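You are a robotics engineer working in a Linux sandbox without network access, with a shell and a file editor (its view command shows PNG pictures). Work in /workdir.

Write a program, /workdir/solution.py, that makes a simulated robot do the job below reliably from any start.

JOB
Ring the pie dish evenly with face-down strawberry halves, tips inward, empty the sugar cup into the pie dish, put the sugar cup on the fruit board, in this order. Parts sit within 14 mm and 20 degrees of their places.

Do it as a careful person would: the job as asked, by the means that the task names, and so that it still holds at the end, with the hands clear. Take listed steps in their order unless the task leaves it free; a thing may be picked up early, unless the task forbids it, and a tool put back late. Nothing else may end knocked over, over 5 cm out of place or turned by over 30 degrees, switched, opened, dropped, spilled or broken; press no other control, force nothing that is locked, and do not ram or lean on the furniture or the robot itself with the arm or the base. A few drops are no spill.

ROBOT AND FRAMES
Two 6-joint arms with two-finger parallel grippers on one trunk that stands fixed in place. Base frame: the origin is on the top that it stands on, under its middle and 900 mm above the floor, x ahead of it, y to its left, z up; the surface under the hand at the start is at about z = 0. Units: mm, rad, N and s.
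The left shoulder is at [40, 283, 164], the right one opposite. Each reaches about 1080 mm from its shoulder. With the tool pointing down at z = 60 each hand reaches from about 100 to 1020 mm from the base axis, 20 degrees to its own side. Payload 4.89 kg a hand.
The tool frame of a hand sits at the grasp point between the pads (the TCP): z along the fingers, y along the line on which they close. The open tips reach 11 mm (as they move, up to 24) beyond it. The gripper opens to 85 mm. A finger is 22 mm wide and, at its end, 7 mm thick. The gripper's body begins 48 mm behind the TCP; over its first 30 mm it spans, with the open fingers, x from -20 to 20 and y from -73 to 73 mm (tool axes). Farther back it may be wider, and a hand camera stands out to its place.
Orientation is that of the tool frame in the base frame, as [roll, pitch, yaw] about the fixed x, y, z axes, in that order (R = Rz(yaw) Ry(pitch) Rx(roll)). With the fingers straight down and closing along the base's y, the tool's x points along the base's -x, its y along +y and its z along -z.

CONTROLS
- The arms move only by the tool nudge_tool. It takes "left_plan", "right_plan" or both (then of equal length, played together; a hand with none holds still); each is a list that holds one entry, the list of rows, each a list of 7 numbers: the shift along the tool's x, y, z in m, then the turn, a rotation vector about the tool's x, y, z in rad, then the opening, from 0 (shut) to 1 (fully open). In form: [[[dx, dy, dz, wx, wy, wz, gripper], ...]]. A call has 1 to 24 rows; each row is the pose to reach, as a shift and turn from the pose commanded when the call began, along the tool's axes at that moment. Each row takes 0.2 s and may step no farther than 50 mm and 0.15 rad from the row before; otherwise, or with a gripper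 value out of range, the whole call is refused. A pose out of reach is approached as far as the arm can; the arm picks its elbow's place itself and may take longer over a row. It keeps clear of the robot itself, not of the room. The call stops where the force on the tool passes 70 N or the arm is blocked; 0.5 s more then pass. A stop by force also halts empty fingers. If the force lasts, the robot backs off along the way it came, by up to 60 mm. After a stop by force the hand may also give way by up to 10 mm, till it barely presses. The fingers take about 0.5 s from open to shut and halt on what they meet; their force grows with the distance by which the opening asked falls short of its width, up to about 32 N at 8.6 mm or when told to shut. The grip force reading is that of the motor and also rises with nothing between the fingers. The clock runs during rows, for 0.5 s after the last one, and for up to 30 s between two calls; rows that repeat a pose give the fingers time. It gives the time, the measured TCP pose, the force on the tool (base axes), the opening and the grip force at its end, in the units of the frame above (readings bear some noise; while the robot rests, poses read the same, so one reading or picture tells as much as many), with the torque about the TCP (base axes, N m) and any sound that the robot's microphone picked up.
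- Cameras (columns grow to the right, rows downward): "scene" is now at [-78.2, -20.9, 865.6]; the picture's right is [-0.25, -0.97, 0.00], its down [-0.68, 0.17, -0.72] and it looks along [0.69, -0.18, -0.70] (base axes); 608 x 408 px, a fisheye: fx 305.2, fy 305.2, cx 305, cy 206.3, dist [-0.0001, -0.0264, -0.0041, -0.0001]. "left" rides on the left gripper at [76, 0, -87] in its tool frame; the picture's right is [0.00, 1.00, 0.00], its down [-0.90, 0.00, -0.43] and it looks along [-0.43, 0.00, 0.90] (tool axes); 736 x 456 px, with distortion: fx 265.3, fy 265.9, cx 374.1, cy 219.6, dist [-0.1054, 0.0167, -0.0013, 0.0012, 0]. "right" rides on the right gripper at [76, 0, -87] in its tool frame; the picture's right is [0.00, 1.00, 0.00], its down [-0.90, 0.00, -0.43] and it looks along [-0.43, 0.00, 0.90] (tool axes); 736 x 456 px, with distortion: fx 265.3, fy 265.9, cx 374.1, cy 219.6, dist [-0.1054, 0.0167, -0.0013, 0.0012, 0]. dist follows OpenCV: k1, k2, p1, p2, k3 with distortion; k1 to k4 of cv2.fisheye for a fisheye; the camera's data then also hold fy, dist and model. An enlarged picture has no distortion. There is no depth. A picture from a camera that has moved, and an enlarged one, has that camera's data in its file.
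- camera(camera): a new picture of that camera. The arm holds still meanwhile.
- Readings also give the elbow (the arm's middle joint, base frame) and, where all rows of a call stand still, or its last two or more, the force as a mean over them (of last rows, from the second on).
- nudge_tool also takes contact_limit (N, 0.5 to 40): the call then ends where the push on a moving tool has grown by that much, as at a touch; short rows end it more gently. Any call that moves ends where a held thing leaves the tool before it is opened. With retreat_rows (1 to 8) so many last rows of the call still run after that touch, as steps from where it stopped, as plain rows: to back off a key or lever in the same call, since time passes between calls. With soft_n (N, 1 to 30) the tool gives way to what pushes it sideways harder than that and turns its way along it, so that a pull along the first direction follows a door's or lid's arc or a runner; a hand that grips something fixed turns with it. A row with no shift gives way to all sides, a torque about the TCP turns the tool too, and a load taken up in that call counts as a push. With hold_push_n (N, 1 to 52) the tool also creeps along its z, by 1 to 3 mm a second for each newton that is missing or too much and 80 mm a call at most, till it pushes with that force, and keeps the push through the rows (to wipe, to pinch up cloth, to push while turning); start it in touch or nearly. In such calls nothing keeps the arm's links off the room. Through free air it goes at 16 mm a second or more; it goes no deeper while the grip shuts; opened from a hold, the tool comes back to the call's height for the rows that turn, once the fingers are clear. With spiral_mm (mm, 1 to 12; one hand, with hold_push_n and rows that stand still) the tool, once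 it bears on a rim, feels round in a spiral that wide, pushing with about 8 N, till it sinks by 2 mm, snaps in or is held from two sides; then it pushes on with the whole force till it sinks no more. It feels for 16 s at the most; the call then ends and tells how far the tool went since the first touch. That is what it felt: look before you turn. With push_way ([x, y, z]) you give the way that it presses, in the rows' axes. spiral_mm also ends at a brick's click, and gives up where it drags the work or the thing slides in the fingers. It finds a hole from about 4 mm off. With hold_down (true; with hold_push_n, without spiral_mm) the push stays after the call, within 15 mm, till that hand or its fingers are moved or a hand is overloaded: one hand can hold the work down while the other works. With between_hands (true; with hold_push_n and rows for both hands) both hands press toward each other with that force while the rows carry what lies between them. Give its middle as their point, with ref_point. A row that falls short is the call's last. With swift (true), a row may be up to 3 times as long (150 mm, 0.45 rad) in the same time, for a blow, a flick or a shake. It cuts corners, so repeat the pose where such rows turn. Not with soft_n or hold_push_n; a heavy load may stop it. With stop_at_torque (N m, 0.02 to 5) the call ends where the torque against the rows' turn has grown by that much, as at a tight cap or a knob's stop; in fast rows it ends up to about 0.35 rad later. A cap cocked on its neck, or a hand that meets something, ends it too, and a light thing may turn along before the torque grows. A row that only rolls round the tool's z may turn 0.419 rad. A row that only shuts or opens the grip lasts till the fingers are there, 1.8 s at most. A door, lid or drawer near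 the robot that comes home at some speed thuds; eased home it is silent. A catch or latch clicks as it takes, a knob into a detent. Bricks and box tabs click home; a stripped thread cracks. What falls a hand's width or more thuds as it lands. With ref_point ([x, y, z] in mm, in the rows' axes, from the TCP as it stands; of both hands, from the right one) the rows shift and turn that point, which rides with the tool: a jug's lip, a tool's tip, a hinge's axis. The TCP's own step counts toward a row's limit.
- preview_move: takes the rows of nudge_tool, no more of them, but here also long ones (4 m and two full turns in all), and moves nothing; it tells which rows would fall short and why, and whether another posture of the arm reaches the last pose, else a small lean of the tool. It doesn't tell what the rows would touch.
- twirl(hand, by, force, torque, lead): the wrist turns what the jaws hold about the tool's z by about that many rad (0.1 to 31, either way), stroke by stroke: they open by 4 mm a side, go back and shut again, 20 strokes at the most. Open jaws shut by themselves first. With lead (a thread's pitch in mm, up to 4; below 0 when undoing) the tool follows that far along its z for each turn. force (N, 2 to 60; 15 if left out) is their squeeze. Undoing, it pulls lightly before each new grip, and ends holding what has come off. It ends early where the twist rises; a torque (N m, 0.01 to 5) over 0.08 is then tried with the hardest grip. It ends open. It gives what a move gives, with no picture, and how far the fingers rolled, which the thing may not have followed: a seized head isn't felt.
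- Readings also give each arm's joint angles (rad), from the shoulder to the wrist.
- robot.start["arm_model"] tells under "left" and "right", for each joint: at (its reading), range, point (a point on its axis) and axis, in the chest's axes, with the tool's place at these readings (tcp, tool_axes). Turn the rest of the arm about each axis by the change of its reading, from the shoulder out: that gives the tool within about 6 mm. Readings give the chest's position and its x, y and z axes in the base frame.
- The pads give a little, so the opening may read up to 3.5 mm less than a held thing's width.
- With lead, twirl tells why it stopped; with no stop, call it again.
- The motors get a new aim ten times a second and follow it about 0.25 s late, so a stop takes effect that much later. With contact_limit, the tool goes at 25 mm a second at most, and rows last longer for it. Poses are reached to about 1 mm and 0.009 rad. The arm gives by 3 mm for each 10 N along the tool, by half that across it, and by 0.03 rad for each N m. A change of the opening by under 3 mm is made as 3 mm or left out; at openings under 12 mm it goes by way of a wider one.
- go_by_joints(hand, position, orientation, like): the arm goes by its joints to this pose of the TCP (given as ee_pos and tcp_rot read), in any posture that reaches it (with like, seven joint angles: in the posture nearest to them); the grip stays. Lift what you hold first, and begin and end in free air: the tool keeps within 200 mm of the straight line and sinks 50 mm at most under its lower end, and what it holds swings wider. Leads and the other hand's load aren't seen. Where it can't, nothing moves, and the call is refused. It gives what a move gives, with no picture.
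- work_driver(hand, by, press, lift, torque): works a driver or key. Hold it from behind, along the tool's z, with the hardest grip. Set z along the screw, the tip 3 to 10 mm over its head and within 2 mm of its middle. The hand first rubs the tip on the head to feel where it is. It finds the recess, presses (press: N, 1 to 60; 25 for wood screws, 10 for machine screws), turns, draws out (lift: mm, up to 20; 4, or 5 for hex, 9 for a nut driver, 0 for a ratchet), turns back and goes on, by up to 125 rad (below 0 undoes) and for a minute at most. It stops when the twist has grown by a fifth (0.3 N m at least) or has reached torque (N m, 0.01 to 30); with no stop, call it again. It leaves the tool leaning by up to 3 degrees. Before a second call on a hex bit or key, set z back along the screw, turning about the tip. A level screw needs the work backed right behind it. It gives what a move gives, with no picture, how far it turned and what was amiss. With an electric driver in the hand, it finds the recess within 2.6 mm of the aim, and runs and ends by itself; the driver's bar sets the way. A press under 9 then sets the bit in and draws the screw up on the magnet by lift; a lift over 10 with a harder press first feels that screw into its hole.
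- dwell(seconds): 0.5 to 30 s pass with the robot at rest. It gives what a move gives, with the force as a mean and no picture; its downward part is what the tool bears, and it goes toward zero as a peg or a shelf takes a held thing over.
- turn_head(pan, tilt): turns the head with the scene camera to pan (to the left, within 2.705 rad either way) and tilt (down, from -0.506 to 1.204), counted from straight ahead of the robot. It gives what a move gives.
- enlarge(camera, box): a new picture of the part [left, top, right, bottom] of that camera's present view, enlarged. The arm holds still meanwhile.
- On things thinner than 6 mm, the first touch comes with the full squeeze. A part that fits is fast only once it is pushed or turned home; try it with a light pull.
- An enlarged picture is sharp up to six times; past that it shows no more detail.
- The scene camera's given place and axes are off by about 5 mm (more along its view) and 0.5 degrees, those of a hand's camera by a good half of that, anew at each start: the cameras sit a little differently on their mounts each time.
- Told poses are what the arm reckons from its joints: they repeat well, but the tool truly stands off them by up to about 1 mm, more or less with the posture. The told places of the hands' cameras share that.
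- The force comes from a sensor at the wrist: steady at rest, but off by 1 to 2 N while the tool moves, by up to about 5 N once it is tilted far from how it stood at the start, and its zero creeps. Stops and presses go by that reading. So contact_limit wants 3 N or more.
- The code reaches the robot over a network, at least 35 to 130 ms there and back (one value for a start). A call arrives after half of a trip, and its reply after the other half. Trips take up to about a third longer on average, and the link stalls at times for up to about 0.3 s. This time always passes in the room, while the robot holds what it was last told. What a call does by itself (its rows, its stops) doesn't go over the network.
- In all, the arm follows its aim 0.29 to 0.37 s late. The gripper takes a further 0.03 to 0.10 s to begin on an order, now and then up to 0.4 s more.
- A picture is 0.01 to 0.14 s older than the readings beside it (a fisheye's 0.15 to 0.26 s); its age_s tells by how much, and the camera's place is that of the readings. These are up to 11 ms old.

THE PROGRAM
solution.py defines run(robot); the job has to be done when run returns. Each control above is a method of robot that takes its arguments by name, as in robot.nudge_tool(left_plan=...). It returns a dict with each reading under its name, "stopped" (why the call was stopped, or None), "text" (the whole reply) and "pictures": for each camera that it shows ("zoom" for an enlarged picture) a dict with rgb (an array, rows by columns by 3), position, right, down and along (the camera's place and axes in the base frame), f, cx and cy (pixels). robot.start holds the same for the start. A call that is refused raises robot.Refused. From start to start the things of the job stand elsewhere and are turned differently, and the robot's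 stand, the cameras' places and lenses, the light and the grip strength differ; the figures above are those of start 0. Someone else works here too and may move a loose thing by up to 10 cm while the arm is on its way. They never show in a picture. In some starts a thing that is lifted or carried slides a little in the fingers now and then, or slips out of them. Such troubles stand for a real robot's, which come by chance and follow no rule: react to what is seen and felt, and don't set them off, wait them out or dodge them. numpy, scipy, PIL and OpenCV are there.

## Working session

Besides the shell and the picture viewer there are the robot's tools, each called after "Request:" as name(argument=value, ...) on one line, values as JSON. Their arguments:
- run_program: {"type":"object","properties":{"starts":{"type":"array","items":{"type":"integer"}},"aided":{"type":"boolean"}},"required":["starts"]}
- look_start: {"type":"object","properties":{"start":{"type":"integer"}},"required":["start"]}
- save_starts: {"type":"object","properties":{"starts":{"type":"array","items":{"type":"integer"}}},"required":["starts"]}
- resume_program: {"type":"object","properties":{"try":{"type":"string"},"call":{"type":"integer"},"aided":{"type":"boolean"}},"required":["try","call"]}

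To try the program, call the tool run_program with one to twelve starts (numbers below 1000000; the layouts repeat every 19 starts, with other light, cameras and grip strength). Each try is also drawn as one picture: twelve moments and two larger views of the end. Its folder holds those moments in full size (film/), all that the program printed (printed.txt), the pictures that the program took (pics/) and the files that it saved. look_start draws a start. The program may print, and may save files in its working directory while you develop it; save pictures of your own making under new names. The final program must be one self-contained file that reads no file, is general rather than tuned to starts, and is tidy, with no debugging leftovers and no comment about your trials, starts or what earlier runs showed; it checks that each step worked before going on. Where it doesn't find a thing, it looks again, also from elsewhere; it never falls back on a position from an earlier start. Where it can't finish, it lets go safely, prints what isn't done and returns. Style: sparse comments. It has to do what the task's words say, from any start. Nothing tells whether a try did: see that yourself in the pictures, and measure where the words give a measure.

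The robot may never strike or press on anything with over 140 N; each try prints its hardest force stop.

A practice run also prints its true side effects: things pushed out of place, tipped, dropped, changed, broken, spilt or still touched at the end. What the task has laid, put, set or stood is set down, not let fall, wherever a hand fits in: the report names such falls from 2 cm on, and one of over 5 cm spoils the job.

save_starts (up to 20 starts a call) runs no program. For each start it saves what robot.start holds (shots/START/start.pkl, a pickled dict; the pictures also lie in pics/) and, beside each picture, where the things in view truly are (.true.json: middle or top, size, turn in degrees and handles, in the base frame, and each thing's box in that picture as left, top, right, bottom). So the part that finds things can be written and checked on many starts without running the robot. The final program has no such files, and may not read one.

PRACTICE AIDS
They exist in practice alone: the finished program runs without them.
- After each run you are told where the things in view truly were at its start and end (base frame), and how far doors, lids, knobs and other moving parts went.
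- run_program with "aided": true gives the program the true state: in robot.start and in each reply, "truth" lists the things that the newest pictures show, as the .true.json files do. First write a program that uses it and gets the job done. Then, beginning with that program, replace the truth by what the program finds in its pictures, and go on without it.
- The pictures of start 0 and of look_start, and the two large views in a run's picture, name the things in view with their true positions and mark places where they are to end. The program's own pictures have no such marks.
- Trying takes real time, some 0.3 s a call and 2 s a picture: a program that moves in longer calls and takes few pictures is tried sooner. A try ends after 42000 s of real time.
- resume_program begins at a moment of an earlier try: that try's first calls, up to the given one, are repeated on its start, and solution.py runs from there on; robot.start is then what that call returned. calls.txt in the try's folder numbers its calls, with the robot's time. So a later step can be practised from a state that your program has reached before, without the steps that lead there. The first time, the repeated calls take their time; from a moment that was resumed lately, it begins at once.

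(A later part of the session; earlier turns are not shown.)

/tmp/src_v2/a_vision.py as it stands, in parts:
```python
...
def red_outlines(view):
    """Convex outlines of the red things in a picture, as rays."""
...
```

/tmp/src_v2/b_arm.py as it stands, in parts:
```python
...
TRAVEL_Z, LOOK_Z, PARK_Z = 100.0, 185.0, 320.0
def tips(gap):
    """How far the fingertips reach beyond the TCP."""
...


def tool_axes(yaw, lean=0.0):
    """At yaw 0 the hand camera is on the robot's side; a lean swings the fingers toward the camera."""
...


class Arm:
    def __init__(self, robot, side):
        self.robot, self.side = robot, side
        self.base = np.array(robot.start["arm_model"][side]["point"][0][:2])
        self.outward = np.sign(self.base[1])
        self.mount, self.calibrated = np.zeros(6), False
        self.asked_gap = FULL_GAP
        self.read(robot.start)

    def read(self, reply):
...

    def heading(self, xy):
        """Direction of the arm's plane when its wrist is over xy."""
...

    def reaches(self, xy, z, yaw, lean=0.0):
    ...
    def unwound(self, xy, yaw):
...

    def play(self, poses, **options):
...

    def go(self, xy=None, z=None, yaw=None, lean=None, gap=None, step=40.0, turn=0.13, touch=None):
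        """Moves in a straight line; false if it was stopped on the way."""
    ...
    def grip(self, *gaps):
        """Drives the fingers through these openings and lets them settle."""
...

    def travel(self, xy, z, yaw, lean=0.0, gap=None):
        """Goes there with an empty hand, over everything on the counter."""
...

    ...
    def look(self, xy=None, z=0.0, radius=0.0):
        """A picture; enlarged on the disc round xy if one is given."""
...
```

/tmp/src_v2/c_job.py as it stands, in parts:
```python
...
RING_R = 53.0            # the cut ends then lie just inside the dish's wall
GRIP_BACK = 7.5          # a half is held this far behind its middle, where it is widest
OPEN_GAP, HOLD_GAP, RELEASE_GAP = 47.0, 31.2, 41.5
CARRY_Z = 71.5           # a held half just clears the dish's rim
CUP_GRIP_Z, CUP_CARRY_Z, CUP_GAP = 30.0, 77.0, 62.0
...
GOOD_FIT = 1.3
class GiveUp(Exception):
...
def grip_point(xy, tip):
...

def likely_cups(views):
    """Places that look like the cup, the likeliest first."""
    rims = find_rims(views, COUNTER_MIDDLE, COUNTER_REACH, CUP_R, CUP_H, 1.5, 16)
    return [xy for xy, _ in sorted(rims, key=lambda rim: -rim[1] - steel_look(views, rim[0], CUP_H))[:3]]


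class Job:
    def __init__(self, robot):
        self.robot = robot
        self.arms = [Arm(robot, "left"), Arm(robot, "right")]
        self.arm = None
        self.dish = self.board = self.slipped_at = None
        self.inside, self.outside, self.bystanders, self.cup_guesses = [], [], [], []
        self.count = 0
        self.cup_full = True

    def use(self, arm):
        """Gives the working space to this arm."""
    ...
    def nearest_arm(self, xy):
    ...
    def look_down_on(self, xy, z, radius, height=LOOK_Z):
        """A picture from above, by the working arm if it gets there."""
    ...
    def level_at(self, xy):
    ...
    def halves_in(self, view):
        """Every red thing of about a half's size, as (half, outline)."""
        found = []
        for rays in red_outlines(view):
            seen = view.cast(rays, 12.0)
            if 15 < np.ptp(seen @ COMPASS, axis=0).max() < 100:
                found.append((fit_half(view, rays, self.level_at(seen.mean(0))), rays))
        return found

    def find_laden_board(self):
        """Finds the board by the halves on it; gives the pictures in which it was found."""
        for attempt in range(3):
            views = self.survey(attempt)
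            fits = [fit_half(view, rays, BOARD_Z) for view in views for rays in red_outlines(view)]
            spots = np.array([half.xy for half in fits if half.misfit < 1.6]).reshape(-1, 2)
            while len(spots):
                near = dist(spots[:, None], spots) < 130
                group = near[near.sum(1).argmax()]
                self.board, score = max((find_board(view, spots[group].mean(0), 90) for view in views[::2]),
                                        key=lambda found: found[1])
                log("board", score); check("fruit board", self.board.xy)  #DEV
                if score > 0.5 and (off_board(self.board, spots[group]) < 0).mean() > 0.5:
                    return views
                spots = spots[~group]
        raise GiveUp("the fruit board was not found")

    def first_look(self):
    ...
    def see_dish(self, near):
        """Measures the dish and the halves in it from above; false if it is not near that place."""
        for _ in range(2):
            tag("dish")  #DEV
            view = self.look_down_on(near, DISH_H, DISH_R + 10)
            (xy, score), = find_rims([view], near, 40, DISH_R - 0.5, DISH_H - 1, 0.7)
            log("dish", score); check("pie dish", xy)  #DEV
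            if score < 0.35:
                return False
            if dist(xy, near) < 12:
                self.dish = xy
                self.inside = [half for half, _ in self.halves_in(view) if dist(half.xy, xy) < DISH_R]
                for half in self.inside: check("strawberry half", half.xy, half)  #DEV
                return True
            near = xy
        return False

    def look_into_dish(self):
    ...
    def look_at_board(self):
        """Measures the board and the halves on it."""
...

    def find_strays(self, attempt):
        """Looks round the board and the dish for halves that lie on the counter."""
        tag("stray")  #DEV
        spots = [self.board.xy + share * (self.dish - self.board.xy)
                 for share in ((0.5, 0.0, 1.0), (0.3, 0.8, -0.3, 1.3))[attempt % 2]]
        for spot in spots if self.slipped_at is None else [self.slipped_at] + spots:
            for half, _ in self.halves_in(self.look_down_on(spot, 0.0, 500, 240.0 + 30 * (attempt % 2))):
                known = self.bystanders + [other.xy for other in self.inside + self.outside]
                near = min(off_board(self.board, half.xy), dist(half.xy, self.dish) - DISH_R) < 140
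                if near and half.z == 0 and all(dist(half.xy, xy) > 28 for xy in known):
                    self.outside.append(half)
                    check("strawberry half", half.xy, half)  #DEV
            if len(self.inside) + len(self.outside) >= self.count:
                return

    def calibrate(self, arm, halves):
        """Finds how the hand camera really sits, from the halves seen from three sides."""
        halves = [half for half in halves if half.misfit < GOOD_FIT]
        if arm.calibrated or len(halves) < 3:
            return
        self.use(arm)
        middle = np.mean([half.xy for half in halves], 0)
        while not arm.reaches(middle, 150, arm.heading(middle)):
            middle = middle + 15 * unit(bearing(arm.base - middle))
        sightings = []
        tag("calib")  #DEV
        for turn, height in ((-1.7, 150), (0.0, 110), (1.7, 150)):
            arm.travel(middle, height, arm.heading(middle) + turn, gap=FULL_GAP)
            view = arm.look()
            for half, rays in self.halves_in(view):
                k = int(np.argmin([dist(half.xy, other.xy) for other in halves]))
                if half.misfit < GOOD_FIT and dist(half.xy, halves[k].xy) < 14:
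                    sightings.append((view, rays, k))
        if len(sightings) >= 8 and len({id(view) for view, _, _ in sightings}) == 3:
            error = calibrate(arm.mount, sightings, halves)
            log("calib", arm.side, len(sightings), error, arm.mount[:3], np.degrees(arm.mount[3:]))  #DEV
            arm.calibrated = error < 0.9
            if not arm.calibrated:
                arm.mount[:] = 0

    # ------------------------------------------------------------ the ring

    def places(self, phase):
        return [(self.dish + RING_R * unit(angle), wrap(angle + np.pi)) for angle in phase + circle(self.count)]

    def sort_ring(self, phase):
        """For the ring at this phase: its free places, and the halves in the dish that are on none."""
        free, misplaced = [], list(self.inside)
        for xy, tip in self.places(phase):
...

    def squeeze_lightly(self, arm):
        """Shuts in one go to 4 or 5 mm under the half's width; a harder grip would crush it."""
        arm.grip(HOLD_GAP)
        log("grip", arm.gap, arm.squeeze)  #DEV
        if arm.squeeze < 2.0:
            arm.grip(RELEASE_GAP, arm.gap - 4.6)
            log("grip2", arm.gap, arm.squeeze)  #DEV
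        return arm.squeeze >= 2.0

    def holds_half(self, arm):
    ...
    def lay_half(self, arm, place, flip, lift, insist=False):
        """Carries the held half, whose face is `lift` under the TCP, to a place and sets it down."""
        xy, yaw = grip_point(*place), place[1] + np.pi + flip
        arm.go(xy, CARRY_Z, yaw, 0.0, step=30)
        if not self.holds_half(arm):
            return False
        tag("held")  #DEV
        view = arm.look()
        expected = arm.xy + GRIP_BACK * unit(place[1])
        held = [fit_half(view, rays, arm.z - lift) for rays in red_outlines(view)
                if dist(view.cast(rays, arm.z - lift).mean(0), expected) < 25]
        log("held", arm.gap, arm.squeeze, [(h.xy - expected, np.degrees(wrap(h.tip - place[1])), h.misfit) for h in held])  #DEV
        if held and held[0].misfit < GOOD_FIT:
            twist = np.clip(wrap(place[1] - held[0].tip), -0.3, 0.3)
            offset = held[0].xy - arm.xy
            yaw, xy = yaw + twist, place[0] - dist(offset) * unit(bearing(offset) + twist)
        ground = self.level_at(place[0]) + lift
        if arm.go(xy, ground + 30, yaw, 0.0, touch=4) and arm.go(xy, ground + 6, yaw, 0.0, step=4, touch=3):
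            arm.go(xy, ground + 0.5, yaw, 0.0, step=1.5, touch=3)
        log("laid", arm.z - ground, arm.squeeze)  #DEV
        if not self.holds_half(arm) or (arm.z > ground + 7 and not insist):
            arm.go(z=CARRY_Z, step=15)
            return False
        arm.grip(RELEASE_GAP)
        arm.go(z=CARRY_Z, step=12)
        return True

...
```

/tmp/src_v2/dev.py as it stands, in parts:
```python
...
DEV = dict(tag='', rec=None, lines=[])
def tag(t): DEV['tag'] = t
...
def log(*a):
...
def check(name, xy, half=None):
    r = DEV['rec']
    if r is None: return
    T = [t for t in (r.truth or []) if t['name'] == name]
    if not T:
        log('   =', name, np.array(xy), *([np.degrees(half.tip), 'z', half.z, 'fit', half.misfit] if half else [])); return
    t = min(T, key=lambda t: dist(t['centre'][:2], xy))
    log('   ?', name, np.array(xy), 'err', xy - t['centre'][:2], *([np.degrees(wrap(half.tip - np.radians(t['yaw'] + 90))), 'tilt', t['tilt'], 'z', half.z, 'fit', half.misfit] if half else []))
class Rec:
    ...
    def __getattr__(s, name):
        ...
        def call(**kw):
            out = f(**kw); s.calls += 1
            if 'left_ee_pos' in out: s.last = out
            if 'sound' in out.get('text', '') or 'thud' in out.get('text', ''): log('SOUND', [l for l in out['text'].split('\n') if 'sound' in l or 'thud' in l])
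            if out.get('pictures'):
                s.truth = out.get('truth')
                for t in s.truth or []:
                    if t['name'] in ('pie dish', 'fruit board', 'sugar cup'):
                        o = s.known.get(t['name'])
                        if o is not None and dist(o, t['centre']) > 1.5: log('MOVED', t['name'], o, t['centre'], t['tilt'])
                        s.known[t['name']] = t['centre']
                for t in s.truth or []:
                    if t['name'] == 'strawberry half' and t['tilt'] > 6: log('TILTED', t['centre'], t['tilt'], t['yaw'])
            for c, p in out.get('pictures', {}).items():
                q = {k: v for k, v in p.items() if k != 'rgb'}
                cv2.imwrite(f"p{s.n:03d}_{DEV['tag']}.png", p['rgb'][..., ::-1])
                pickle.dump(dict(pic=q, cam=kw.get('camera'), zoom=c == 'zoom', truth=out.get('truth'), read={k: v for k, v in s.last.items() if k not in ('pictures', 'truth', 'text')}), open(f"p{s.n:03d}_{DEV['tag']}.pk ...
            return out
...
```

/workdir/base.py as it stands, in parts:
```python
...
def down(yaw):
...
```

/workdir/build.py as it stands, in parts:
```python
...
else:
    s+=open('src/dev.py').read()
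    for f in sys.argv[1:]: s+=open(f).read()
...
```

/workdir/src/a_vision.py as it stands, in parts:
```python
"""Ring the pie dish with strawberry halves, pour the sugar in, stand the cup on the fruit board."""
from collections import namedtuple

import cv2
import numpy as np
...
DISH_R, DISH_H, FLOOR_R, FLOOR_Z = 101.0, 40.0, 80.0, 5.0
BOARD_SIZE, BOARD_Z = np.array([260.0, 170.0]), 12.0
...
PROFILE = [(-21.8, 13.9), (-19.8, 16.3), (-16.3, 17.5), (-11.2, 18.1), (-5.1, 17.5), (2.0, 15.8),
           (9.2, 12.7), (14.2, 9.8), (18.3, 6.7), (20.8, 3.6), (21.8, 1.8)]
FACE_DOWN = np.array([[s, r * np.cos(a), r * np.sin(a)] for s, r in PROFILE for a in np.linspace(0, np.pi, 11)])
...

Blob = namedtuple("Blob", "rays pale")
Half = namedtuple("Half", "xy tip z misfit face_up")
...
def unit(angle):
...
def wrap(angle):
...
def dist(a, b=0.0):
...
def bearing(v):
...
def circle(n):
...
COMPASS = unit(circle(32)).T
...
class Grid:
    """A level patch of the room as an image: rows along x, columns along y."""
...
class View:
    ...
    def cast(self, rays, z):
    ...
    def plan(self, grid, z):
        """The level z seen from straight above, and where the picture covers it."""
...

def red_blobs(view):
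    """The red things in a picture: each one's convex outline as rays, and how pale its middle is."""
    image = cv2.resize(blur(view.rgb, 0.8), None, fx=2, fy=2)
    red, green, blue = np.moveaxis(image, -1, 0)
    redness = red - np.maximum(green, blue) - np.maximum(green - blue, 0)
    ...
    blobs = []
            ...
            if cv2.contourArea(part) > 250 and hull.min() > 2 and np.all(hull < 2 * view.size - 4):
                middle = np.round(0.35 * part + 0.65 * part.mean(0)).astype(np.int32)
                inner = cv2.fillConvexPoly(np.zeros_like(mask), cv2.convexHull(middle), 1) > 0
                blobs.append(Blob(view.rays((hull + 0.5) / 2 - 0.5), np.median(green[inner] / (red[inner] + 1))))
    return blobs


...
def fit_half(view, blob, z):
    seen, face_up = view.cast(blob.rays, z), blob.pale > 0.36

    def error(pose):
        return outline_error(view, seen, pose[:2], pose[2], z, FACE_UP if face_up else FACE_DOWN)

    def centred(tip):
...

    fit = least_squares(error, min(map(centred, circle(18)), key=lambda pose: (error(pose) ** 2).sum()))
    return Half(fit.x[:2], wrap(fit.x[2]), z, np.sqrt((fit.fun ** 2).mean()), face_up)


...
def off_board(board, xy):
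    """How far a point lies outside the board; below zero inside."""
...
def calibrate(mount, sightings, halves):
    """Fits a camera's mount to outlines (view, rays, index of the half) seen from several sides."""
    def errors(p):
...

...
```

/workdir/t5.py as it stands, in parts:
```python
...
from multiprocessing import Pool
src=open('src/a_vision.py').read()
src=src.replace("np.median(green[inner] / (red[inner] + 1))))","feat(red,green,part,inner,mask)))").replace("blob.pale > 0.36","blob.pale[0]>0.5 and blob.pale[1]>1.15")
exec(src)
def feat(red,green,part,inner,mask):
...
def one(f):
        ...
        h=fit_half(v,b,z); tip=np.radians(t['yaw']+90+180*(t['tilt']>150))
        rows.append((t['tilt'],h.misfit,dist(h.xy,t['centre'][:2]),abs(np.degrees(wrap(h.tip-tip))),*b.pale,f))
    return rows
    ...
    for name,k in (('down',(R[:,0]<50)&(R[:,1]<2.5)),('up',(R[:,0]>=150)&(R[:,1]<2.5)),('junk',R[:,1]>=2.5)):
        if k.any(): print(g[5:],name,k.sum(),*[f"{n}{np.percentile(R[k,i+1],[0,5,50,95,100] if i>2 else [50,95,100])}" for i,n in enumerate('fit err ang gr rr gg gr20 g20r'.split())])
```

```bash
cd /workdir && python3 - <<'E'
p='src/a_vision.py'; s=open(p).read()
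s=s.replace('Blob = namedtuple("Blob", "rays pale")','Blob = namedtuple("Blob", "rays face_up")')
s=s.replace('''def red_blobs(view):
    """The red things in a picture: each one's convex outline as rays, and how pale its middle is."""''','''def shows_cut_face(image, hull):
    """Whether the red thing in this outline has the pale core of a cut face."""
    core, inner, outer = (cv2.fillConvexPoly(np.zeros(image.shape[:2], np.uint8),
                                             np.int32(size * hull + (1 - size) * (hull.min(0) + hull.max(0)) / 2), 1) > 0
                          for size in (0.35, 0.6, 0.9))
    red, green, _ = np.median(image[outer & ~inner], 0) if (outer & ~inner).any() else np.inf * np.ones(3)
    return bool(np.percentile(image[core, 1], 20) > max(0.53 * red, 1.2 * green))


def red_blobs(view):
    """The red things in a picture, with their convex outlines as rays."""''')
a=s.index("                middle = np.round(0.35"); b=s.index("    return blobs")
s=s[:a]+"                blobs.append(Blob(view.rays((hull + 0.5) / 2 - 0.5), shows_cut_face(image, part)))\n"+s[b:]
s=s.replace('''def shows_cut_face(image, hull):
    """Whether the red thing in this outline has the pale core of a cut face."""
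    core, inner, outer = (cv2.fillConvexPoly(np.zeros(image.shape[:2], np.uint8),
                                             np.int32(size * hull + (1 - size) * (hull.min(0) + hull.max(0)) / 2), 1) > 0
                          for size in (0.35, 0.6, 0.9))
    red, green, _ = np.median(image[outer & ~inner], 0) if (outer & ~inner).any() else np.inf * np.ones(3)
    return bool(np.percentile(image[core, 1], 20) > max(0.53 * red, 1.2 * green))
''','''def shows_cut_face(image, contour):
    """Whether the red thing in this contour has the pale core of a cut face."""
    def colours(sizes):
        at = np.int32(contour.mean(0) + np.multiply.outer(sizes, contour - contour.mean(0))).reshape(-1, 2)
        return image[at[:, 1], at[:, 0]]

    red, green, _ = np.median(colours(np.linspace(0.62, 0.9, 5)), 0)
    return bool(np.percentile(colours(0.35 * np.linspace(0.1, 1, 6) ** 0.5)[:, 1], 20) > max(0.53 * red, 1.2 * green))
''')
s=s.replace('''    seen, face_up = view.cast(blob.rays, z), blob.pale > 0.36
''','''    seen = view.cast(blob.rays, z)
''').replace("FACE_UP if face_up else FACE_DOWN","FACE_UP if blob.face_up else FACE_DOWN").replace("np.sqrt((fit.fun ** 2).mean()), face_up)","np.sqrt((fit.fun ** 2).mean()), blob.face_up)")
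s=s.replace('''    """Fits a camera's mount to outlines (view, rays, index of the half) seen from several sides."""''','''    """Fits a camera's mount to sightings (view, rays, index) of face-down halves from several sides."""''')
open(p,'w').write(s)

p='src/b_arm.py'; s=open(p).read()
s=s.replace('''class Arm:
''','''@lru_cache
def hand_shape(gap):
    """Points on the pads, their backs, the knuckles, the body and the camera, in tool axes."""
    edges = [(11, 0, 0, 38), (11, 7, 0, 38), (7.5, 13.5, 7, 44), (14, 0, 45, 58), (14, 33, 45, 58)]
    fingers = [(x, side * (gap / 2 + out), tips(gap) - up) for wide, out, low, high in edges
               for up in np.arange(low, high, 4) for x in (-wide, 0, wide) for side in (-1, 1)]
    corners = [(-20, 20, -50), (20, 20, -50), (-54, 13, -82), (-54, 13, -122), (64, 13, -92), (87, 13, -82),
               (98, 13, -106), (-12, 68, -75), (12, 68, -75)]
    return np.array(fingers + [(x, side * y, z) for x, y, z in corners for side in (-1, 1)])


def hand_at(xy, z, yaw, lean, gap):
    return np.r_[xy, z] + hand_shape(gap) @ tool_axes(yaw, lean).T


class Arm:
''')
open(p,'w').write(s)
p='src/a_vision.py'; s=open(p).read()
s=s.replace("from collections import namedtuple\n","from collections import namedtuple\nfrom functools import lru_cache\n")
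open(p,'w').write(s)

p='src/c_job.py'; s=open(p).read()
s=s.replace('''OPEN_GAP, HOLD_GAP, RELEASE_GAP = 47.0, 31.2, 41.5
''','''OPEN_GAP, HOLD_GAP, RELEASE_GAP, SLIDE_GAP = 47.0, 31.2, 41.5, 14.0
''')
s=s.replace('''def likely_cups(views):''','''def rim_of(half):
    """Points round the cut face of a half."""
    flat = half.xy + FACE_DOWN[FACE_DOWN[:, 2] < 0.1, :2] @ [unit(half.tip), unit(half.tip + np.pi / 2)]
    return np.c_[flat, np.full(len(flat), half.z + (11 if half.face_up else 1))]


def turning_poses(half):
    """Where the hand takes a face-up half from behind, and where it has turned that half past upright."""
    return [(half.xy + along * unit(half.tip), half.z + height, half.tip + np.pi, np.radians(lean))
            for along, height, lean in ((-19.7, 24.5, 63), (-0.5, 31.5, -52))]


def likely_cups(views):''')
s=s.replace('''        self.inside, self.outside, self.bystanders, self.cup_guesses = [], [], [], []
''','''        self.inside, self.outside, self.bystanders, self.cup_guesses = [], [], [], []
        self.failed_grips, self.slides = [], []
''')
s=s.replace('''        """Every red thing of about a half's size, as (half, outline)."""
        found = []
        for rays in red_outlines(view):
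            seen = view.cast(rays, 12.0)
            if 15 < np.ptp(seen @ COMPASS, axis=0).max() < 100:
                found.append((fit_half(view, rays, self.level_at(seen.mean(0))), rays))
        return found
''','''        """Every red thing of about a half's size, as (half, outline)."""
        found = []
        for blob in red_blobs(view):
            seen = view.cast(blob.rays, 15.0)
            widths = np.ptp(seen @ COMPASS, axis=0)
            if widths.min() > 14 and 28 < widths.max() < 100:
                found.append((fit_half(view, blob, self.level_at(seen.mean(0))), blob.rays))
        return found
''')
s=s.replace("fit_half(view, rays, BOARD_Z) for view in views for rays in red_outlines(view)","fit_half(view, blob, BOARD_Z) for view in views for blob in red_blobs(view)")
s=s.replace('''                self.inside = [half for half, _ in self.halves_in(view) if dist(half.xy, xy) < DISH_R]''','''                self.inside = [half for half, _ in self.halves_in(view) if dist(half.xy, xy) < FLOOR_R]''')
a=s.index("    def find_strays"); b=s.index("    def calibrate(self")
s=s[:a]+'''    def strays_in(self, view):
        """Halves near the board or the dish that are not accounted for, the likeliest first."""
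        known = self.bystanders + [other.xy for other in self.inside + self.outside]
        return sorted((half for half, _ in self.halves_in(view)
                       if min(off_board(self.board, half.xy), dist(half.xy, self.dish) - DISH_R) < 140
                       and self.aside(half.xy) > -140 and all(dist(half.xy, xy) > 20 for xy in known)
                       and dist(half.xy, self.dish) > FLOOR_R - 10), key=lambda half: half.misfit)

    def find_strays(self, attempt):
        """Looks round the board and the dish for missing halves, then closely, and not through the glass."""
        tag("stray")  #DEV
        spots = [self.board.xy + share * (self.dish - self.board.xy)
                 for share in ((0.5, 0.0, 1.0), (0.3, 0.8, -0.3, 1.3))[attempt % 2]]
        for spot in spots if self.slipped_at is None else [self.slipped_at] + spots:
            for guess in self.strays_in(self.look_down_on(spot, 0.0, 500, 240.0 + 30 * (attempt % 2)))[:3]:
                view = self.look_down_on(guess.xy + 35 * unit(bearing(guess.xy - self.dish)), 0.0, 130)
                self.outside += [half for half in self.strays_in(view) if dist(half.xy, guess.xy) < 60
                                 and half.misfit < 3 + 2 * attempt][:self.missing()]
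                for half in self.outside: check("strawberry half", half.xy, half)  #DEV
                if not self.missing():
                    return

    def missing(self):
        return max(self.count - len(self.inside) - len(self.outside), 0)

    def aside(self, xy):
        """How far a point lies beyond the row in which the board and the dish stand."""
        return xy[0] - (self.board.xy[0] + self.dish[0]) / 2

'''+s[b:]
s=s.replace('''        halves = [half for half in halves if half.misfit < GOOD_FIT]
''','''        halves = [half for half in halves if half.misfit < GOOD_FIT and not half.face_up]
''')
a=s.index("    # ------------------------------------------------------------ the ring"); b=s.index("    def squeeze_lightly")
s=s[:a]+'''    # ------------------------------------------------------------ room for the fingers

    def neighbours(self, half):
        return [other for other in self.inside + self.outside if dist(other.xy, half.xy) > 15]

    def room(self, points, level, others):
        """About how far points over this level stay from the dish's wall, the board and other halves."""
        xy, z = points[:, :2], points[:, 2]
        beyond_wall = dist(xy, self.dish) - np.interp(z, [0, DISH_H], [FLOOR_R + 3.5, DISH_R - 1.5])
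        gaps = [np.maximum((-beyond_wall if level == FLOOR_Z else beyond_wall) - 2, z - DISH_H - 1)]
        if level < BOARD_Z:
            gaps.append(np.maximum(off_board(self.board, xy), z - BOARD_Z))
        for other in others:
            along, across = [unit(other.tip), unit(other.tip + np.pi / 2)] @ (xy - other.xy).T
            up = np.maximum(z - other.z - 18 * (other.face_up or other.misfit > GOOD_FIT), 0)
            gaps.append(np.max([np.hypot(across, up) - np.interp(along, *np.transpose(PROFILE)),
                                np.abs(along) - PROFILE[-1][0], z - other.z - 25], 0))
        return float(np.min(gaps))

    def grip_room(self, half, others, gap=RELEASE_GAP):
        """The room that the fingers have round a half; none where it may lean on the board or hide behind glass."""
        hand = hand_at(grip_point(half.xy, half.tip), half.z + tips(gap), half.tip, 0.0, gap)
        room = min(self.room(hand, half.z, others), abs(off_board(self.board, half.xy)) - 8)
        if half.z == 0:
            room = min(room, off_board(self.board, rim_of(half)[:, :2]).min() + 1, dist(half.xy, self.dish) - 138)
        return room

    def can_grip(self, half):
        return (half.misfit < GOOD_FIT and self.grip_room(half, self.neighbours(half)) > 1.5
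                and all(dist(half.xy, xy) > 5 for xy in self.failed_grips))

    def can_turn(self, arm, half, others):
        poses = turning_poses(half)
        return (off_board(self.board, half.xy) < -35 and all(arm.reaches(*pose) for pose in poses)
                and arm.reaches(half.xy, TRAVEL_Z, half.tip + np.pi)
                and all(self.room(hand_at(*pose, OPEN_GAP), BOARD_Z, others) > 8 for pose in poses))

    # ------------------------------------------------------------ planning the ring

    def places(self, phase):
        return [(self.dish + RING_R * unit(angle), wrap(angle + np.pi)) for angle in phase + circle(self.count)]

    def sort_ring(self, phase):
        """For the ring at this phase: its free places, and the halves in the dish that are on none."""
        free, misplaced = [], list(self.inside)
        for xy, tip in self.places(phase):
            sitting = [k for k, half in enumerate(misplaced) if half.misfit < GOOD_FIT and not half.face_up
                       and dist(half.xy, xy) < 6.5 and abs(wrap(half.tip - tip)) < np.radians(11)]
            if sitting:
                misplaced.pop(sitting[0])
            else:
                free.append((xy, tip))
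        return free, misplaced

    def ring_phases(self):
        """The phase that the halves in the dish have set, or else a choice of phases."""
        angles = np.array([bearing(half.xy - self.dish) for half in self.inside])
        if len(angles):
            phase = min(angles, key=lambda angle: len(self.sort_ring(angle)[0]))
            off = wrap((angles - phase) * self.count) / self.count
            phase += off[np.abs(off) < 0.12].mean()
            if len(self.sort_ring(phase)[0]) < self.count:
                return [phase]
        return circle(8) / self.count

    def way_to_carry(self, half, xy, tip):
        """The handiest (effort, arm, flip) to take a half to a place; flip 0 has the camera on the tip's side."""
        ways = [(1000.0, None, 0.0)]
        for arm in self.arms:
            for flip in (0.0, np.pi):
                ends = [(grip_point(*end), end[1] + np.pi + flip) for end in ((half.xy, half.tip), (xy, tip))]
                if all(arm.reaches(spot, TRAVEL_Z, yaw) for spot, yaw in ends):
                    swing = abs(arm.unwound(*ends[0]) - arm.unwound(*ends[1]))
                    stretch = max(dist(spot, arm.base) for spot, _ in ends)
                    effort = swing + max(stretch - 800, 0) / 30 + 2 * (arm is not self.arm) + 1.5 * (flip > 0)
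                    ways.append((effort, arm, flip))
        return min(ways, key=lambda way: way[0])

    def match(self, phase, ready):
        """Matches loose halves to free places; gives the whole effort, a ready half to go first and its place."""
        free, misplaced = self.sort_ring(phase)
        loose = misplaced + self.outside
        effort = np.array([[self.way_to_carry(half, *place)[0] for place in free] for half in loose])
        for i, half in enumerate(loose):
            for k, (xy, _) in enumerate(free):
                if any(other is not half and dist(other.xy, xy) < 50 for other in misplaced):
                    effort[i, k] += 100
        pairs = list(zip(*linear_sum_assignment(effort)))
        first = [(i, k) for i, k in pairs if any(loose[i] is half for half in ready)]
        if not first:
            return np.inf, ready[0], None
        i, k = min(first, key=lambda pair: effort[pair] + dist(loose[pair[0]].xy, free[pair[1]][0]) / 80)
        return sum(effort[pair] for pair in pairs), loose[i], free[k] if effort[i, k] < 100 else None

    def spot_on_board(self, half):
        """A free place on the board near the dish; for a face-up half, if may be, one where it can be turned."""
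        arm, others = self.nearest_arm(self.board.xy), self.neighbours(half)
        spots = Grid(self.board.xy, 132, 12).xy.reshape(-1, 2)
        spots = [xy for xy in spots[np.argsort(dist(spots, self.dish))] if off_board(self.board, xy) < -30
                 and dist(xy, half.xy) > 20 and all(dist(xy, other.xy) > 52 for other in others)]
        for xy in spots if half.face_up else []:
            for tip in -arm.outward * np.pi / 2 + np.radians([0, 30, -30]):
                if (off_board(self.board, xy) < -45 and self.way_to_carry(half, xy, tip)[1] and all(
                        self.can_turn(arm, Half(xy + 6 * way, tip, BOARD_Z, 0.0, True), others)
                        for way in unit(circle(4)))):
                    return xy, tip
        for xy in spots:
            for tip in half.tip + circle(6):
                if self.grip_room(Half(xy, tip, BOARD_Z, 0.0, False), others) > 6 and self.way_to_carry(half, xy, tip)[1]:
                    return xy, tip
        raise GiveUp("a strawberry half is out of reach")

    def best_slide(self, half):
        """(Cost, goal) of the slide that best frees a half for the fingers; below zero if it frees it."""
        others, options = self.neighbours(half), []
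        at_first = min(self.room(rim_of(half), half.z, others), 0)
        for way in unit(circle(24)):
            cost = 4.0 * sum(dist(xy, half.xy) < 10 and way @ tried > 0.7 for xy, tried in self.slides)
            for length in (9, 14, 20, 28, 36, 45, 55, 65, 78, 90):
                moved = half._replace(xy=half.xy + length * way)
                cost += 2 * max(at_first - 0.5 - self.room(rim_of(moved), half.z, others), 0)
                if cost > 40 or (half.z == BOARD_Z and off_board(self.board, moved.xy) > -10):
                    break
                astray = max(abs(self.aside(moved.xy) + 25) - 70, 0) / 4 * (half.z == 0)
                options.append((cost + astray + length / 20 + 1.5 - min(self.grip_room(moved, others), 8), moved.xy))
        return min(options, key=lambda option: option[0], default=(np.inf, self.board.xy))

    def lay_ring(self):
        """Looks, makes one move and looks again, till every place of the ring is taken."""
        searches = 0
        self.calibrate(self.arm, self.outside)
        for _ in range(7 * self.count):
            self.look_into_dish()
            phases = self.ring_phases()
            free, misplaced = self.sort_ring(phases[0])
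            if not free:
                return
            if self.missing():
                self.look_at_board()
            if self.missing():
                self.find_strays(searches)
                searches = searches + 1 if self.missing() else 0
            if misplaced or self.outside:
                self.make_move(phases, misplaced or self.outside)
            elif searches > 3:
                raise GiveUp("a strawberry half is missing")
        raise GiveUp("the halves would not stay in their places")

    def make_move(self, phases, loose):
        free = [half for half in loose if self.can_grip(half)]
        ready = [half for half in free if not half.face_up]
        if ready:
            _, half, place = min((self.match(phase, ready) for phase in phases), key=lambda plan: plan[0])
            return self.move_half(half, place or self.spot_on_board(half))
        for half in free:
            for arm in self.arms:
                if self.can_turn(arm, half, self.neighbours(half)):
                    return self.turn_over(arm, half)
        if free:
            return self.move_half(free[0], self.spot_on_board(free[0]))
        cost, goal, half = min(((*self.best_slide(half), half) for half in loose), key=lambda plan: plan[0])
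        in_the_way = [other for other in self.inside if dist(other.xy, half.xy) < 58 and self.can_grip(other)]
        if cost > 0 and in_the_way and half.z == FLOOR_Z:
            other = min(in_the_way, key=lambda other: self.grip_room(half, [other]))
            return self.move_half(other, self.spot_on_board(other))
        log("slide", half.xy, "->", goal, "cost", cost)  #DEV
        return self.slide_half(half, goal)

    # ------------------------------------------------------------ handling halves

    def begin_on(self, arm, half):
        if not arm.calibrated:
            self.calibrate(arm, min(self.inside, self.outside, key=lambda halves: len(halves) < 3 or min(
                dist(other.xy, arm.base) for other in halves) / 2000))
        self.outside = [other for other in self.outside if other is not half]
        self.use(arm)

    def slide_half(self, half, goal):
        """Draws a half over its ground under the lightly pressing fingertips."""
        way, top = unit(bearing(goal - half.xy)), grip_point(half.xy, half.tip)
        low, options = half.z + 15 + tips(SLIDE_GAP), []
        for arm in self.arms:
            for yaw in bearing(way) + circle(12):
                for shift in (0, 4, 8):
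                    xy = top + shift * unit(bearing(top - self.dish))
                    room = min(self.room(hand_at(xy + share * (goal - half.xy), low, yaw, 0.0, SLIDE_GAP), half.z, [])
                               for share in (0, 0.3, 0.6, 1))
                    if room > 0.5 and arm.reaches(xy, TRAVEL_Z, yaw) and arm.reaches(goal, TRAVEL_Z, yaw):
                        cost = abs(unit(yaw) @ way) + shift / 4 - min(room, 4) + 0.3 * (arm is not self.arm)
                        options.append((cost + 0.05 * abs(wrap(yaw - arm.heading(xy))), arm, xy, yaw))
        if not options:
            raise GiveUp("a strawberry half lies where the fingers cannot get at it")
        _, arm, xy, yaw = min(options, key=lambda option: option[0])
        self.begin_on(arm, half)
        self.slides.append((half.xy, way))
        self.slipped_at = goal
        arm.travel(xy, TRAVEL_Z, yaw, gap=SLIDE_GAP)
        arm.go(xy, low + 34, yaw, 0.0, step=5, touch=3) and arm.go(xy, low - 6, yaw, 0.0, step=1.2, touch=3)
        log("pressed", arm.z - low)  #DEV
        length = dist(goal, half.xy) + 4
        arm.play([(arm.pos + np.r_[along * way, 0], arm.axes, SLIDE_GAP)
                  for along in np.linspace(0, length, int(length / 4.5) + 2)[1:25]], hold_push_n=2)
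        arm.go(z=TRAVEL_Z, step=15)

    def turn_over(self, arm, half):
        """Takes a face-up half with the hand laid back, stands it on its tip past upright and lets it down."""
        self.begin_on(arm, half)
        log("turn", arm.side, half.xy)  #DEV
        half = self.hover(arm, half, 0.0, turning_poses(half)[0][3], OPEN_GAP)
        if half is not None:
            (xy, z, yaw, lean), end = turning_poses(half)
            arm.go(xy, CARRY_Z, yaw, lean)
            if arm.go(xy, z, yaw, lean, step=4, touch=3) and self.squeeze_lightly(arm):
                arm.go(z=end[1] + 18, step=10)
                arm.go(end[0], end[1] + 18, *end[2:], turn=0.1)
                arm.go(*end, step=1.2, touch=3)
                log("turned", arm.z - end[1], arm.squeeze)  #DEV
            else:
                self.failed_grips.append(half.xy)
            arm.grip(OPEN_GAP)
        arm.go(z=TRAVEL_Z, step=15)

    def move_half(self, half, place):
        _, arm, flip = self.way_to_carry(half, *place)
        log("move", arm.side, half.xy, "->", place[0], "flip", flip, "up" * half.face_up)  #DEV
        self.begin_on(arm, half)
        half = self.take_half(arm, half, flip)
        if half is not None:
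            lift = arm.z - half.z
            arm.go(z=CARRY_Z, step=15)
            for spot, insist in ((place, False), ((half.xy, half.tip), True)):
                if not self.holds_half(arm) or self.lay_half(arm, spot, flip, lift, insist):
                    break
            if arm.asked_gap < RELEASE_GAP:
                log("SLIPPED", arm.pos)  #DEV
                self.slipped_at = arm.xy
        arm.go(z=TRAVEL_Z, step=20)

    def hover(self, arm, half, flip, lean, gap):
        """Brings the open hand over a half; gives it as seen from there, or None if it is not as expected."""
        tag("hover")  #DEV
        planned = half
        for _ in range(3):
            arm.travel(grip_point(half.xy, half.tip), CARRY_Z, half.tip + np.pi + flip, lean, gap)
            seen = [other for other, _ in self.halves_in(arm.look(half.xy, half.z + 8 * half.face_up, 52))
                    if dist(other.xy, half.xy) < 25]
            if not seen:
                self.failed_grips.append(planned.xy)
                return None
            before, half = half, min(seen, key=lambda other: other.misfit)
            check("strawberry half", half.xy, half)  #DEV
            if half.misfit > GOOD_FIT or not arm.reaches(half.xy, CARRY_Z, half.tip + np.pi + flip, lean):
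                self.failed_grips.append(planned.xy)
                return None
            if dist(half.xy, before.xy) < 8 and abs(wrap(half.tip - before.tip)) < 0.25:
                break
        if half.face_up == planned.face_up and self.grip_room(half, self.neighbours(planned)) > 0:
            return half
        if half.z == FLOOR_Z:
            self.failed_grips.append(planned.xy)
        else:
            self.outside.append(half)
        return None

    def take_half(self, arm, half, flip):
        """Grips a half lightly across its width; gives it as last seen, or None."""
        gap = OPEN_GAP if self.grip_room(half, self.neighbours(half), OPEN_GAP) > 4 else RELEASE_GAP
        half = self.hover(arm, half, flip, 0.0, gap)
        if half is None:
            return None
        xy, yaw = grip_point(half.xy, half.tip), half.tip + np.pi + flip
        ground = half.z + tips(gap)
        arm.go(xy, CARRY_Z - 5, yaw, 0.0)
        if arm.go(xy, ground + 4, yaw, 0.0, step=5, touch=3):
            arm.go(xy, ground - 4, yaw, 0.0, step=1.5, touch=3)
        log("touch", arm.z - ground, gap)  #DEV
        if arm.z < ground + 3.5:
            half = half._replace(z=arm.z - tips(gap))
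            arm.go(xy, half.z + tips(34) + 0.7, yaw, 0.0)
            if self.squeeze_lightly(arm):
                return half
            arm.grip(gap)
        self.failed_grips.append(half.xy)
        return None

'''+s[b:]
s=s.replace('''        held = [fit_half(view, rays, arm.z - lift) for rays in red_outlines(view)
                if dist(view.cast(rays, arm.z - lift).mean(0), expected) < 25]
''','''        held = sorted((fit_half(view, blob, arm.z - lift) for blob in red_blobs(view)
                       if dist(view.cast(blob.rays, arm.z - lift).mean(0), expected) < 25),
                      key=lambda half: half.misfit)
''')
open(p,'w').write(s)
p='src/dev.py'; s=open(p).read()
s=s.replace("np.degrees(wrap(half.tip - np.radians(t['yaw'] + 90))), 'tilt'","np.degrees(wrap(half.tip - np.radians(t['yaw'] + 90 + 180 * (t['tilt'] > 150)))), 'UP' * half.face_up, 'tilt'")
s=s.replace("""                for t in s.truth or []:
                    if t['name'] == 'strawberry half' and t['tilt'] > 6: log('TILTED', t['centre'], t['tilt'], t['yaw'])
""","""                for t in s.truth or []:
                    if t['name'] == 'strawberry half' and t['tilt'] > 6 and tuple(t['centre']) not in s.known: s.known[tuple(t['centre'])] = 1; log('TILTED', t['centre'], t['tilt'], t['yaw'])
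""")
open(p,'w').write(s)
E
cat > drop.py <<'E'

# practice only: lets halves fall at awkward places
DROPS = dict(left=3, rng=None)
_lay = Job.lay_half
def lay_half(self, arm, place, flip, lift, insist=False):
    if DROPS['rng'] is None: DROPS['rng'] = np.random.default_rng(int(abs(self.robot.start['pictures']['left']['f'] * 1000)) + SEED)
    rng = DROPS['rng']
    if not DROPS['left'] or rng.random() > 0.5 or self.level_at(place[0]) != FLOOR_Z or self.level_at(arm.xy) == FLOOR_Z:
        return _lay(self, arm, place, flip, lift, insist)
    DROPS['left'] -= 1
    xy, yaw = grip_point(*place), place[1] + np.pi + flip
    a = np.r_[arm.xy, arm.unwound(arm.xy, arm.yaw)]; b = np.r_[xy, arm.unwound(xy, yaw)]
    path = np.linspace(a, b, 200); kind = rng.choice(KINDS)
    d = dist(path[:, :2], self.dish)
    ok = dict(rim=np.abs(d - 101) < 22, dish=(d < 80), edge=np.abs(off_board(self.board, path[:, :2])) < 14, any=d > 0)[kind]
    k = rng.choice(np.nonzero(ok)[0]) if ok.any() else 100
    n = int(max(dist(a[:2], b[:2]) / 30, abs(a[2] - b[2]) / 0.13)) + 1
    rows = np.linspace(a, b, n + 1); i = min(max(int(round(k / 199 * n)), 1), n)
    rows = (rows + (path[k] - rows[i]))[max(i - 12, 0):i + 3]
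    arm.go(rows[0][:2], CARRY_Z, rows[0][2], 0.0, step=30)
    arm.play([(np.r_[p[:2], CARRY_Z], tool_axes(p[2]), HOLD_GAP if j < min(i, 12) - 1 else 41) for j, p in enumerate(rows[1:])])
    arm.play([(arm.pos, arm.axes, 41)] * 2)
    log('DROP', kind, path[k][:2], 'd', d[k]); arm.squeeze = 0
    return False
Job.lay_half = lay_half
_lay_ring = Job.lay_ring
def work(self):
    yield 'ring'
    self.first_look(); self.lay_ring(); log('RING DONE')
Job.work = work
SEED = 0; KINDS = ['rim', 'rim', 'dish', 'edge']
E
python3 build.py drop.py; python3 - <<'E'
import re
s=open('/workdir/t5.py').read()
s=s.replace(s[s.index('src=src.replace'):s.index('exec(src)')],'').replace("*b.pale,f","b.face_up,f")
s=s.replace("""*[f"{n}{np.percentile(R[k,i+1],[0,5,50,95,100] if i>2 else [50,95,100])}" for i,n in enumerate('fit err ang gr rr gg gr20 g20r'.split())])""","""'said up',R[k,4].sum(),*[f"{n}{np.percentile(R[k,i+1],[50,95,100])}" for i,n in enumerate('fit err ang'.split())])""")
open('/workdir/t5.py','w').write(s)
E
python3 t5.py 'runs/020_*/p*_drop.pkl' 'runs/020_*/p*_all.pkl' 'runs/019_*/p*_hover.pkl' 'runs/019_*/p*_dish.pkl' 'runs/019_*/p*_board.pkl'
```

```text
1286 lines
020_*/p*_drop.pkl down 92 said up 0.0 fit[0.32 1.23 2.03] err[3.04 7.19 9.71] ang[  0.75  11.22 140.76]
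020_*/p*_drop.pkl up 38 said up 38.0 fit[0.51 0.85 1.49] err[2.71 4.4  6.95] ang[0.76 2.45 3.89]
020_*/p*_drop.pkl junk 1 said up 0.0 fit[3.69 3.69 3.69] err[7.27 7.27 7.27] ang[75.71 75.71 75.71]
020_*/p*_all.pkl down 240 said up 4.0 fit[0.37 1.42 1.97] err[ 3.55  7.13 15.  ] ang[  0.92   6.28 143.47]
020_*/p*_all.pkl up 67 said up 67.0 fit[0.62 1.14 1.4 ] err[3.39 5.97 7.66] ang[  0.91   5.32 110.57]
020_*/p*_all.pkl junk 5 said up 1.0 fit[4.78 7.68 7.68] err[11.73 17.55 18.42] ang[ 79.84 138.39 149.05]
019_*/p*_hover.pkl down 45 said up 0.0 fit[0.4  1.23 1.26] err[3.11 6.22 8.77] ang[ 0.39  1.44 10.44]
019_*/p*_hover.pkl junk 2 said up 0.0 fit[7.55 8.06 8.12] err[13.72 14.17 14.22] ang[54.35 76.31 78.75]
019_*/p*_dish.pkl down 261 said up 0.0 fit[0.26 0.34 0.42] err[3.28 5.63 7.25] ang[0.61 1.55 2.12]
019_*/p*_board.pkl down 126 said up 3.0 fit[0.49 2.1  2.4 ] err[ 4.17 13.41 17.06] ang[  0.84 115.11 136.77]
019_*/p*_board.pkl junk 6 said up 0.0 fit[3.15 3.57 3.59] err[ 8.18 19.41 22.85] ang[  6.5  100.06 108.13]
```

Request:
run_program(starts=[2,4,6], aided=true)

```text
start 2: the program ran to its end; ended at 778 s after 473 calls; force stops 0; side effects: none; picture: runs/024_start2/film.png
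truly, at the start (base frame, mm): pie dish middle [670.0, -65.0, 20.0], turned 147.0 degrees; strawberry half middle [624.0, 346.0, 21.0], turned -70.0 degrees; strawberry half middle [613.0, 285.0, 21.0], turned 81.0 degrees; strawberry half middle [630.0, 224.0, 21.0], turned -94.0 degrees; strawberry half middle [632.0, 157.0, 21.0], turned -113.0 degrees; strawberry half middle [692.0, 319.0, 21.0], turned 121.0 degrees; strawberry half middle [708.0, 255.0, 21.0], turned -102.0 degrees; strawberry half middle [698.0, 193.0, 21.0], turned 119.0 degrees; sugar cup middle [629.0, -306.0, 17.0], turned 166.0 degrees; fruit board middle [661.0, 255.0, 6.0], turned -87.0 degrees; strawberry slice middle [385.0, -48.0, 70.0], turned -155.0 degrees; strawberry slice middle [383.0, -73.0, 54.0], turned -47.0 degrees; strawberry slice middle [394.0, -34.0, 60.0], turned 86.0 degrees; strawberry slice middle [372.0, -55.0, 60.0], turned 126.0 degrees; strawberry slice middle [366.0, -78.0, 55.0], turned -32.0 degrees; strawberry slice middle [393.0, -56.0, 48.0], turned -38.0 degrees
truly, at the end (base frame, mm): pie dish middle [670.0, -65.0, 20.0], turned 147.0 degrees; strawberry half middle [670.0, -119.0, 14.0], turned -2.0 degrees; strawberry half middle [711.0, -98.0, 14.0], turned 50.0 degrees; strawberry half middle [693.0, -18.0, 14.0], turned 152.0 degrees; strawberry half middle [649.0, -16.0, 14.0], turned -156.0 degrees; strawberry half middle [629.0, -98.0, 14.0], turned -52.0 degrees; strawberry half middle [618.0, -53.0, 14.0], turned -104.0 degrees; strawberry half middle [722.0, -54.0, 14.0], turned 104.0 degrees; sugar cup middle [629.0, -306.0, 17.0], turned 166.0 degrees; fruit board middle [661.0, 255.0, 6.0], turned -87.0 degrees; scraps tub lid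 middle [649.0, 650.0, 135.0], turned to -0.0 degrees (shut 0.0, open 108.0); sugar dish middle [435.0, -435.0, 23.0], turned -90.0 degrees; strawberry middle [442.0, 403.0, 14.0], turned -71.0 degrees; kitchen scale tare button middle [564.0, -565.0, 19.0], slid to -0.0 (shut 0.0, open 2.0); strawberry middle [390.0, 395.0, 14.0], turned -74.0 degrees; strawberry clamshell middle [395.0, 371.0, 19.0], turned -81.0 degrees
truly, parts that move: scraps tub lid turns from 0 (shut) to 108 (open) degrees: -0 at the start, -0 to -0 on the way, -0 at the end; kitchen scale tare button slides from 0 (shut) to 2 (open) mm: -0 at the start, -0 to -0 on the way, -0 at the end; clamshell lid turns from 0 (shut) to 180 (open) degrees: 180 at the start, 180 to 180 on the way, 180 at the end

start 4: the program ran to its end; ended at 369 s after 258 calls; force stops 0; side effects: none; picture: runs/024_start4/film.png
truly, at the start (base frame, mm): pie dish middle [656.0, -333.0, 20.0], turned 87.0 degrees; strawberry half middle [707.0, -126.0, 21.0], turned 119.0 degrees; strawberry half middle [707.0, -65.0, 21.0], turned -90.0 degrees; strawberry half middle [681.0, -7.0, 21.0], turned 95.0 degrees; strawberry half middle [668.0, 58.0, 21.0], turned 77.0 degrees; strawberry half middle [635.0, -111.0, 21.0], turned -50.0 degrees; strawberry half middle [609.0, -50.0, 21.0], turned 87.0 degrees; strawberry half middle [609.0, 12.0, 21.0], turned -51.0 degrees; sugar cup middle [631.0, -503.0, 17.0], turned 151.0 degrees; fruit board middle [655.0, -43.0, 6.0], turned 102.0 degrees; strawberry top middle [459.0, 81.0, 21.0], turned -116.0 degrees; strawberry top middle [484.0, 81.0, 13.0], turned -98.0 degrees; strawberry top middle [473.0, 137.0, 10.0], turned -101.0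 degrees; strawberry top middle [446.0, 109.0, 10.0], turned -96.0 degrees; strawberry top middle [421.0, 79.0, 11.0], turned -111.0 degrees; clamshell lid middle [415.0, 96.0, 13.0], turned to 180.0 degrees (shut 0.0, open 180.0)
truly, at the end (base frame, mm): pie dish middle [656.0, -333.0, 20.0], turned 87.0 degrees; strawberry half middle [688.0, -292.0, 14.0], turned 144.0 degrees; strawberry half middle [645.0, -385.0, 14.0], turned -13.0 degrees; strawberry half middle [609.0, -311.0, 14.0], turned -113.0 degrees; strawberry half middle [690.0, -375.0, 14.0], turned 40.0 degrees; strawberry half middle [609.0, -357.0, 14.0], turned -62.0 degrees; strawberry half middle [709.0, -335.0, 14.0], turned 91.0 degrees; strawberry half middle [644.0, -281.0, 14.0], turned -167.0 degrees; sugar cup middle [631.0, -503.0, 17.0], turned 151.0 degrees; fruit board middle [655.0, -42.0, 6.0], turned 102.0 degrees; scraps tub lid middle [649.0, 500.0, 135.0], turned to -0.0 degrees (shut 0.0, open 108.0); sugar dish middle [435.0, -585.0, 23.0], turned -90.0 degrees; scraps tub middle [650.0, 500.0, 64.0], turned -90.0 degrees; tea towel middle [345.0, 502.0, 3.0], its own corners [[178.0, 616.0, 1.0], [180.0, 611.0, 3.0], [187.0, 612.0, 4.0], [192.0, 612.0, 6.0]], 27% lying open; teaspoon middle [265.0, -600.0, 7.0], turned -15.0 degrees; scraps tub handle middle [698.0, 499.0, 47.0], turned to -138.0 degrees (shut -138.0, open 138.0)
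truly, parts that move: clamshell lid turns from 0 (shut) to 180 (open) degrees: 180 at the start, 180 to 180 on the way, 180 at the end; scraps tub lid turns from 0 (shut) to 108 (open) degrees: -0 at the start, -0 to -0 on the way, -0 at the end; scraps tub handle turns from -138 (shut) to 138 (open) degrees: -138 at the start, -138 to -138 on the way, -138 at the end; kitchen scale tare button slides from 0 (shut) to 2 (open) mm: -0 at the start, -0 to -0 on the way, -0 at the end

start 6: the program ran to its end; ended at 1281 s after 766 calls; force stops 0; side effects: none; picture: runs/024_start6/film.png
truly, at the start (base frame, mm): pie dish middle [658.0, -254.0, 20.0], turned -74.0 degrees; strawberry half middle [687.0, -55.0, 21.0], turned 108.0 degrees; strawberry half middle [700.0, 5.0, 21.0], turned -102.0 degrees; strawberry half middle [686.0, 67.0, 21.0], turned 84.0 degrees; strawberry half middle [686.0, 134.0, 21.0], turned 65.0 degrees; strawberry half middle [620.0, -26.0, 21.0], turned -62.0 degrees; strawberry half middle [606.0, 39.0, 21.0], turned 76.0 degrees; strawberry half middle [619.0, 101.0, 21.0], turned -63.0 degrees; sugar cup middle [634.0, -477.0, 17.0], turned -141.0 degrees; fruit board middle [653.0, 38.0, 6.0], turned 90.0 degrees; strawberry slice middle [385.0, -148.0, 70.0], turned -155.0 degrees; strawberry slice middle [383.0, -173.0, 54.0], turned -47.0 degrees; strawberry slice middle [366.0, -178.0, 55.0], turned -32.0 degrees; strawberry slice middle [372.0, -155.0, 60.0], turned 126.0 degrees; strawberry slice middle [394.0, -134.0, 60.0], turned 86.0 degrees; strawberry slice middle [393.0, -156.0, 48.0], turned -38.0 degrees
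truly, at the end (base frame, mm): pie dish middle [658.0, -254.0, 20.0], turned -74.0 degrees; strawberry half middle [694.0, -216.0, 14.0], turned 140.0 degrees; strawberry half middle [612.0, -232.0, 14.0], turned -116.0 degrees; strawberry half middle [683.0, -121.0, 7.0], turned -83.0 degrees; strawberry half middle [687.0, -299.0, 14.0], turned 34.0 degrees; strawberry half middle [642.0, -305.0, 14.0], turned -14.0 degrees; strawberry half middle [711.0, -258.0, 14.0], turned 86.0 degrees; strawberry half middle [608.0, -273.0, 14.0], turned -69.0 degrees; sugar cup middle [634.0, -477.0, 17.0], turned -141.0 degrees; fruit board middle [653.0, 38.0, 6.0], turned 90.0 degrees; scraps tub lid middle [649.0, 550.0, 135.0], turned to -0.0 degrees (shut 0.0, open 108.0); sugar dish middle [435.0, -535.0, 23.0], turned -90.0 degrees; scraps tub middle [650.0, 550.0, 64.0], turned -90.0 degrees; tea towel middle [345.0, 552.0, 3.0], its own corners [[178.0, 666.0, 1.0], [180.0, 661.0, 3.0], [187.0, 662.0, 4.0], [192.0, 662.0, 6.0]], 27% lying open; teaspoon middle [265.0, -550.0, 7.0], turned -15.0 degrees; kitchen scale tare button middle [564.0, -665.0, 19.0], slid to -0.0 (shut 0.0, open 2.0)
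truly, parts that move: scraps tub lid turns from 0 (shut) to 108 (open) degrees: -0 at the start, -0 to -0 on the way, -0 at the end; kitchen scale tare button slides from 0 (shut) to 2 (open) mm: -0 at the start, -0 to -0 on the way, -0 at the end; clamshell lid turns from 0 (shut) to 180 (open) degrees: 180 at the start, 180 to 180 on the way, 180 at the end; scraps tub handle turns from -138 (shut) to 138 (open) degrees: -138 at the start, -138 to -138 on the way, -138 at the end
Not done from this step on: ring (the halves would not stay in their places)
```

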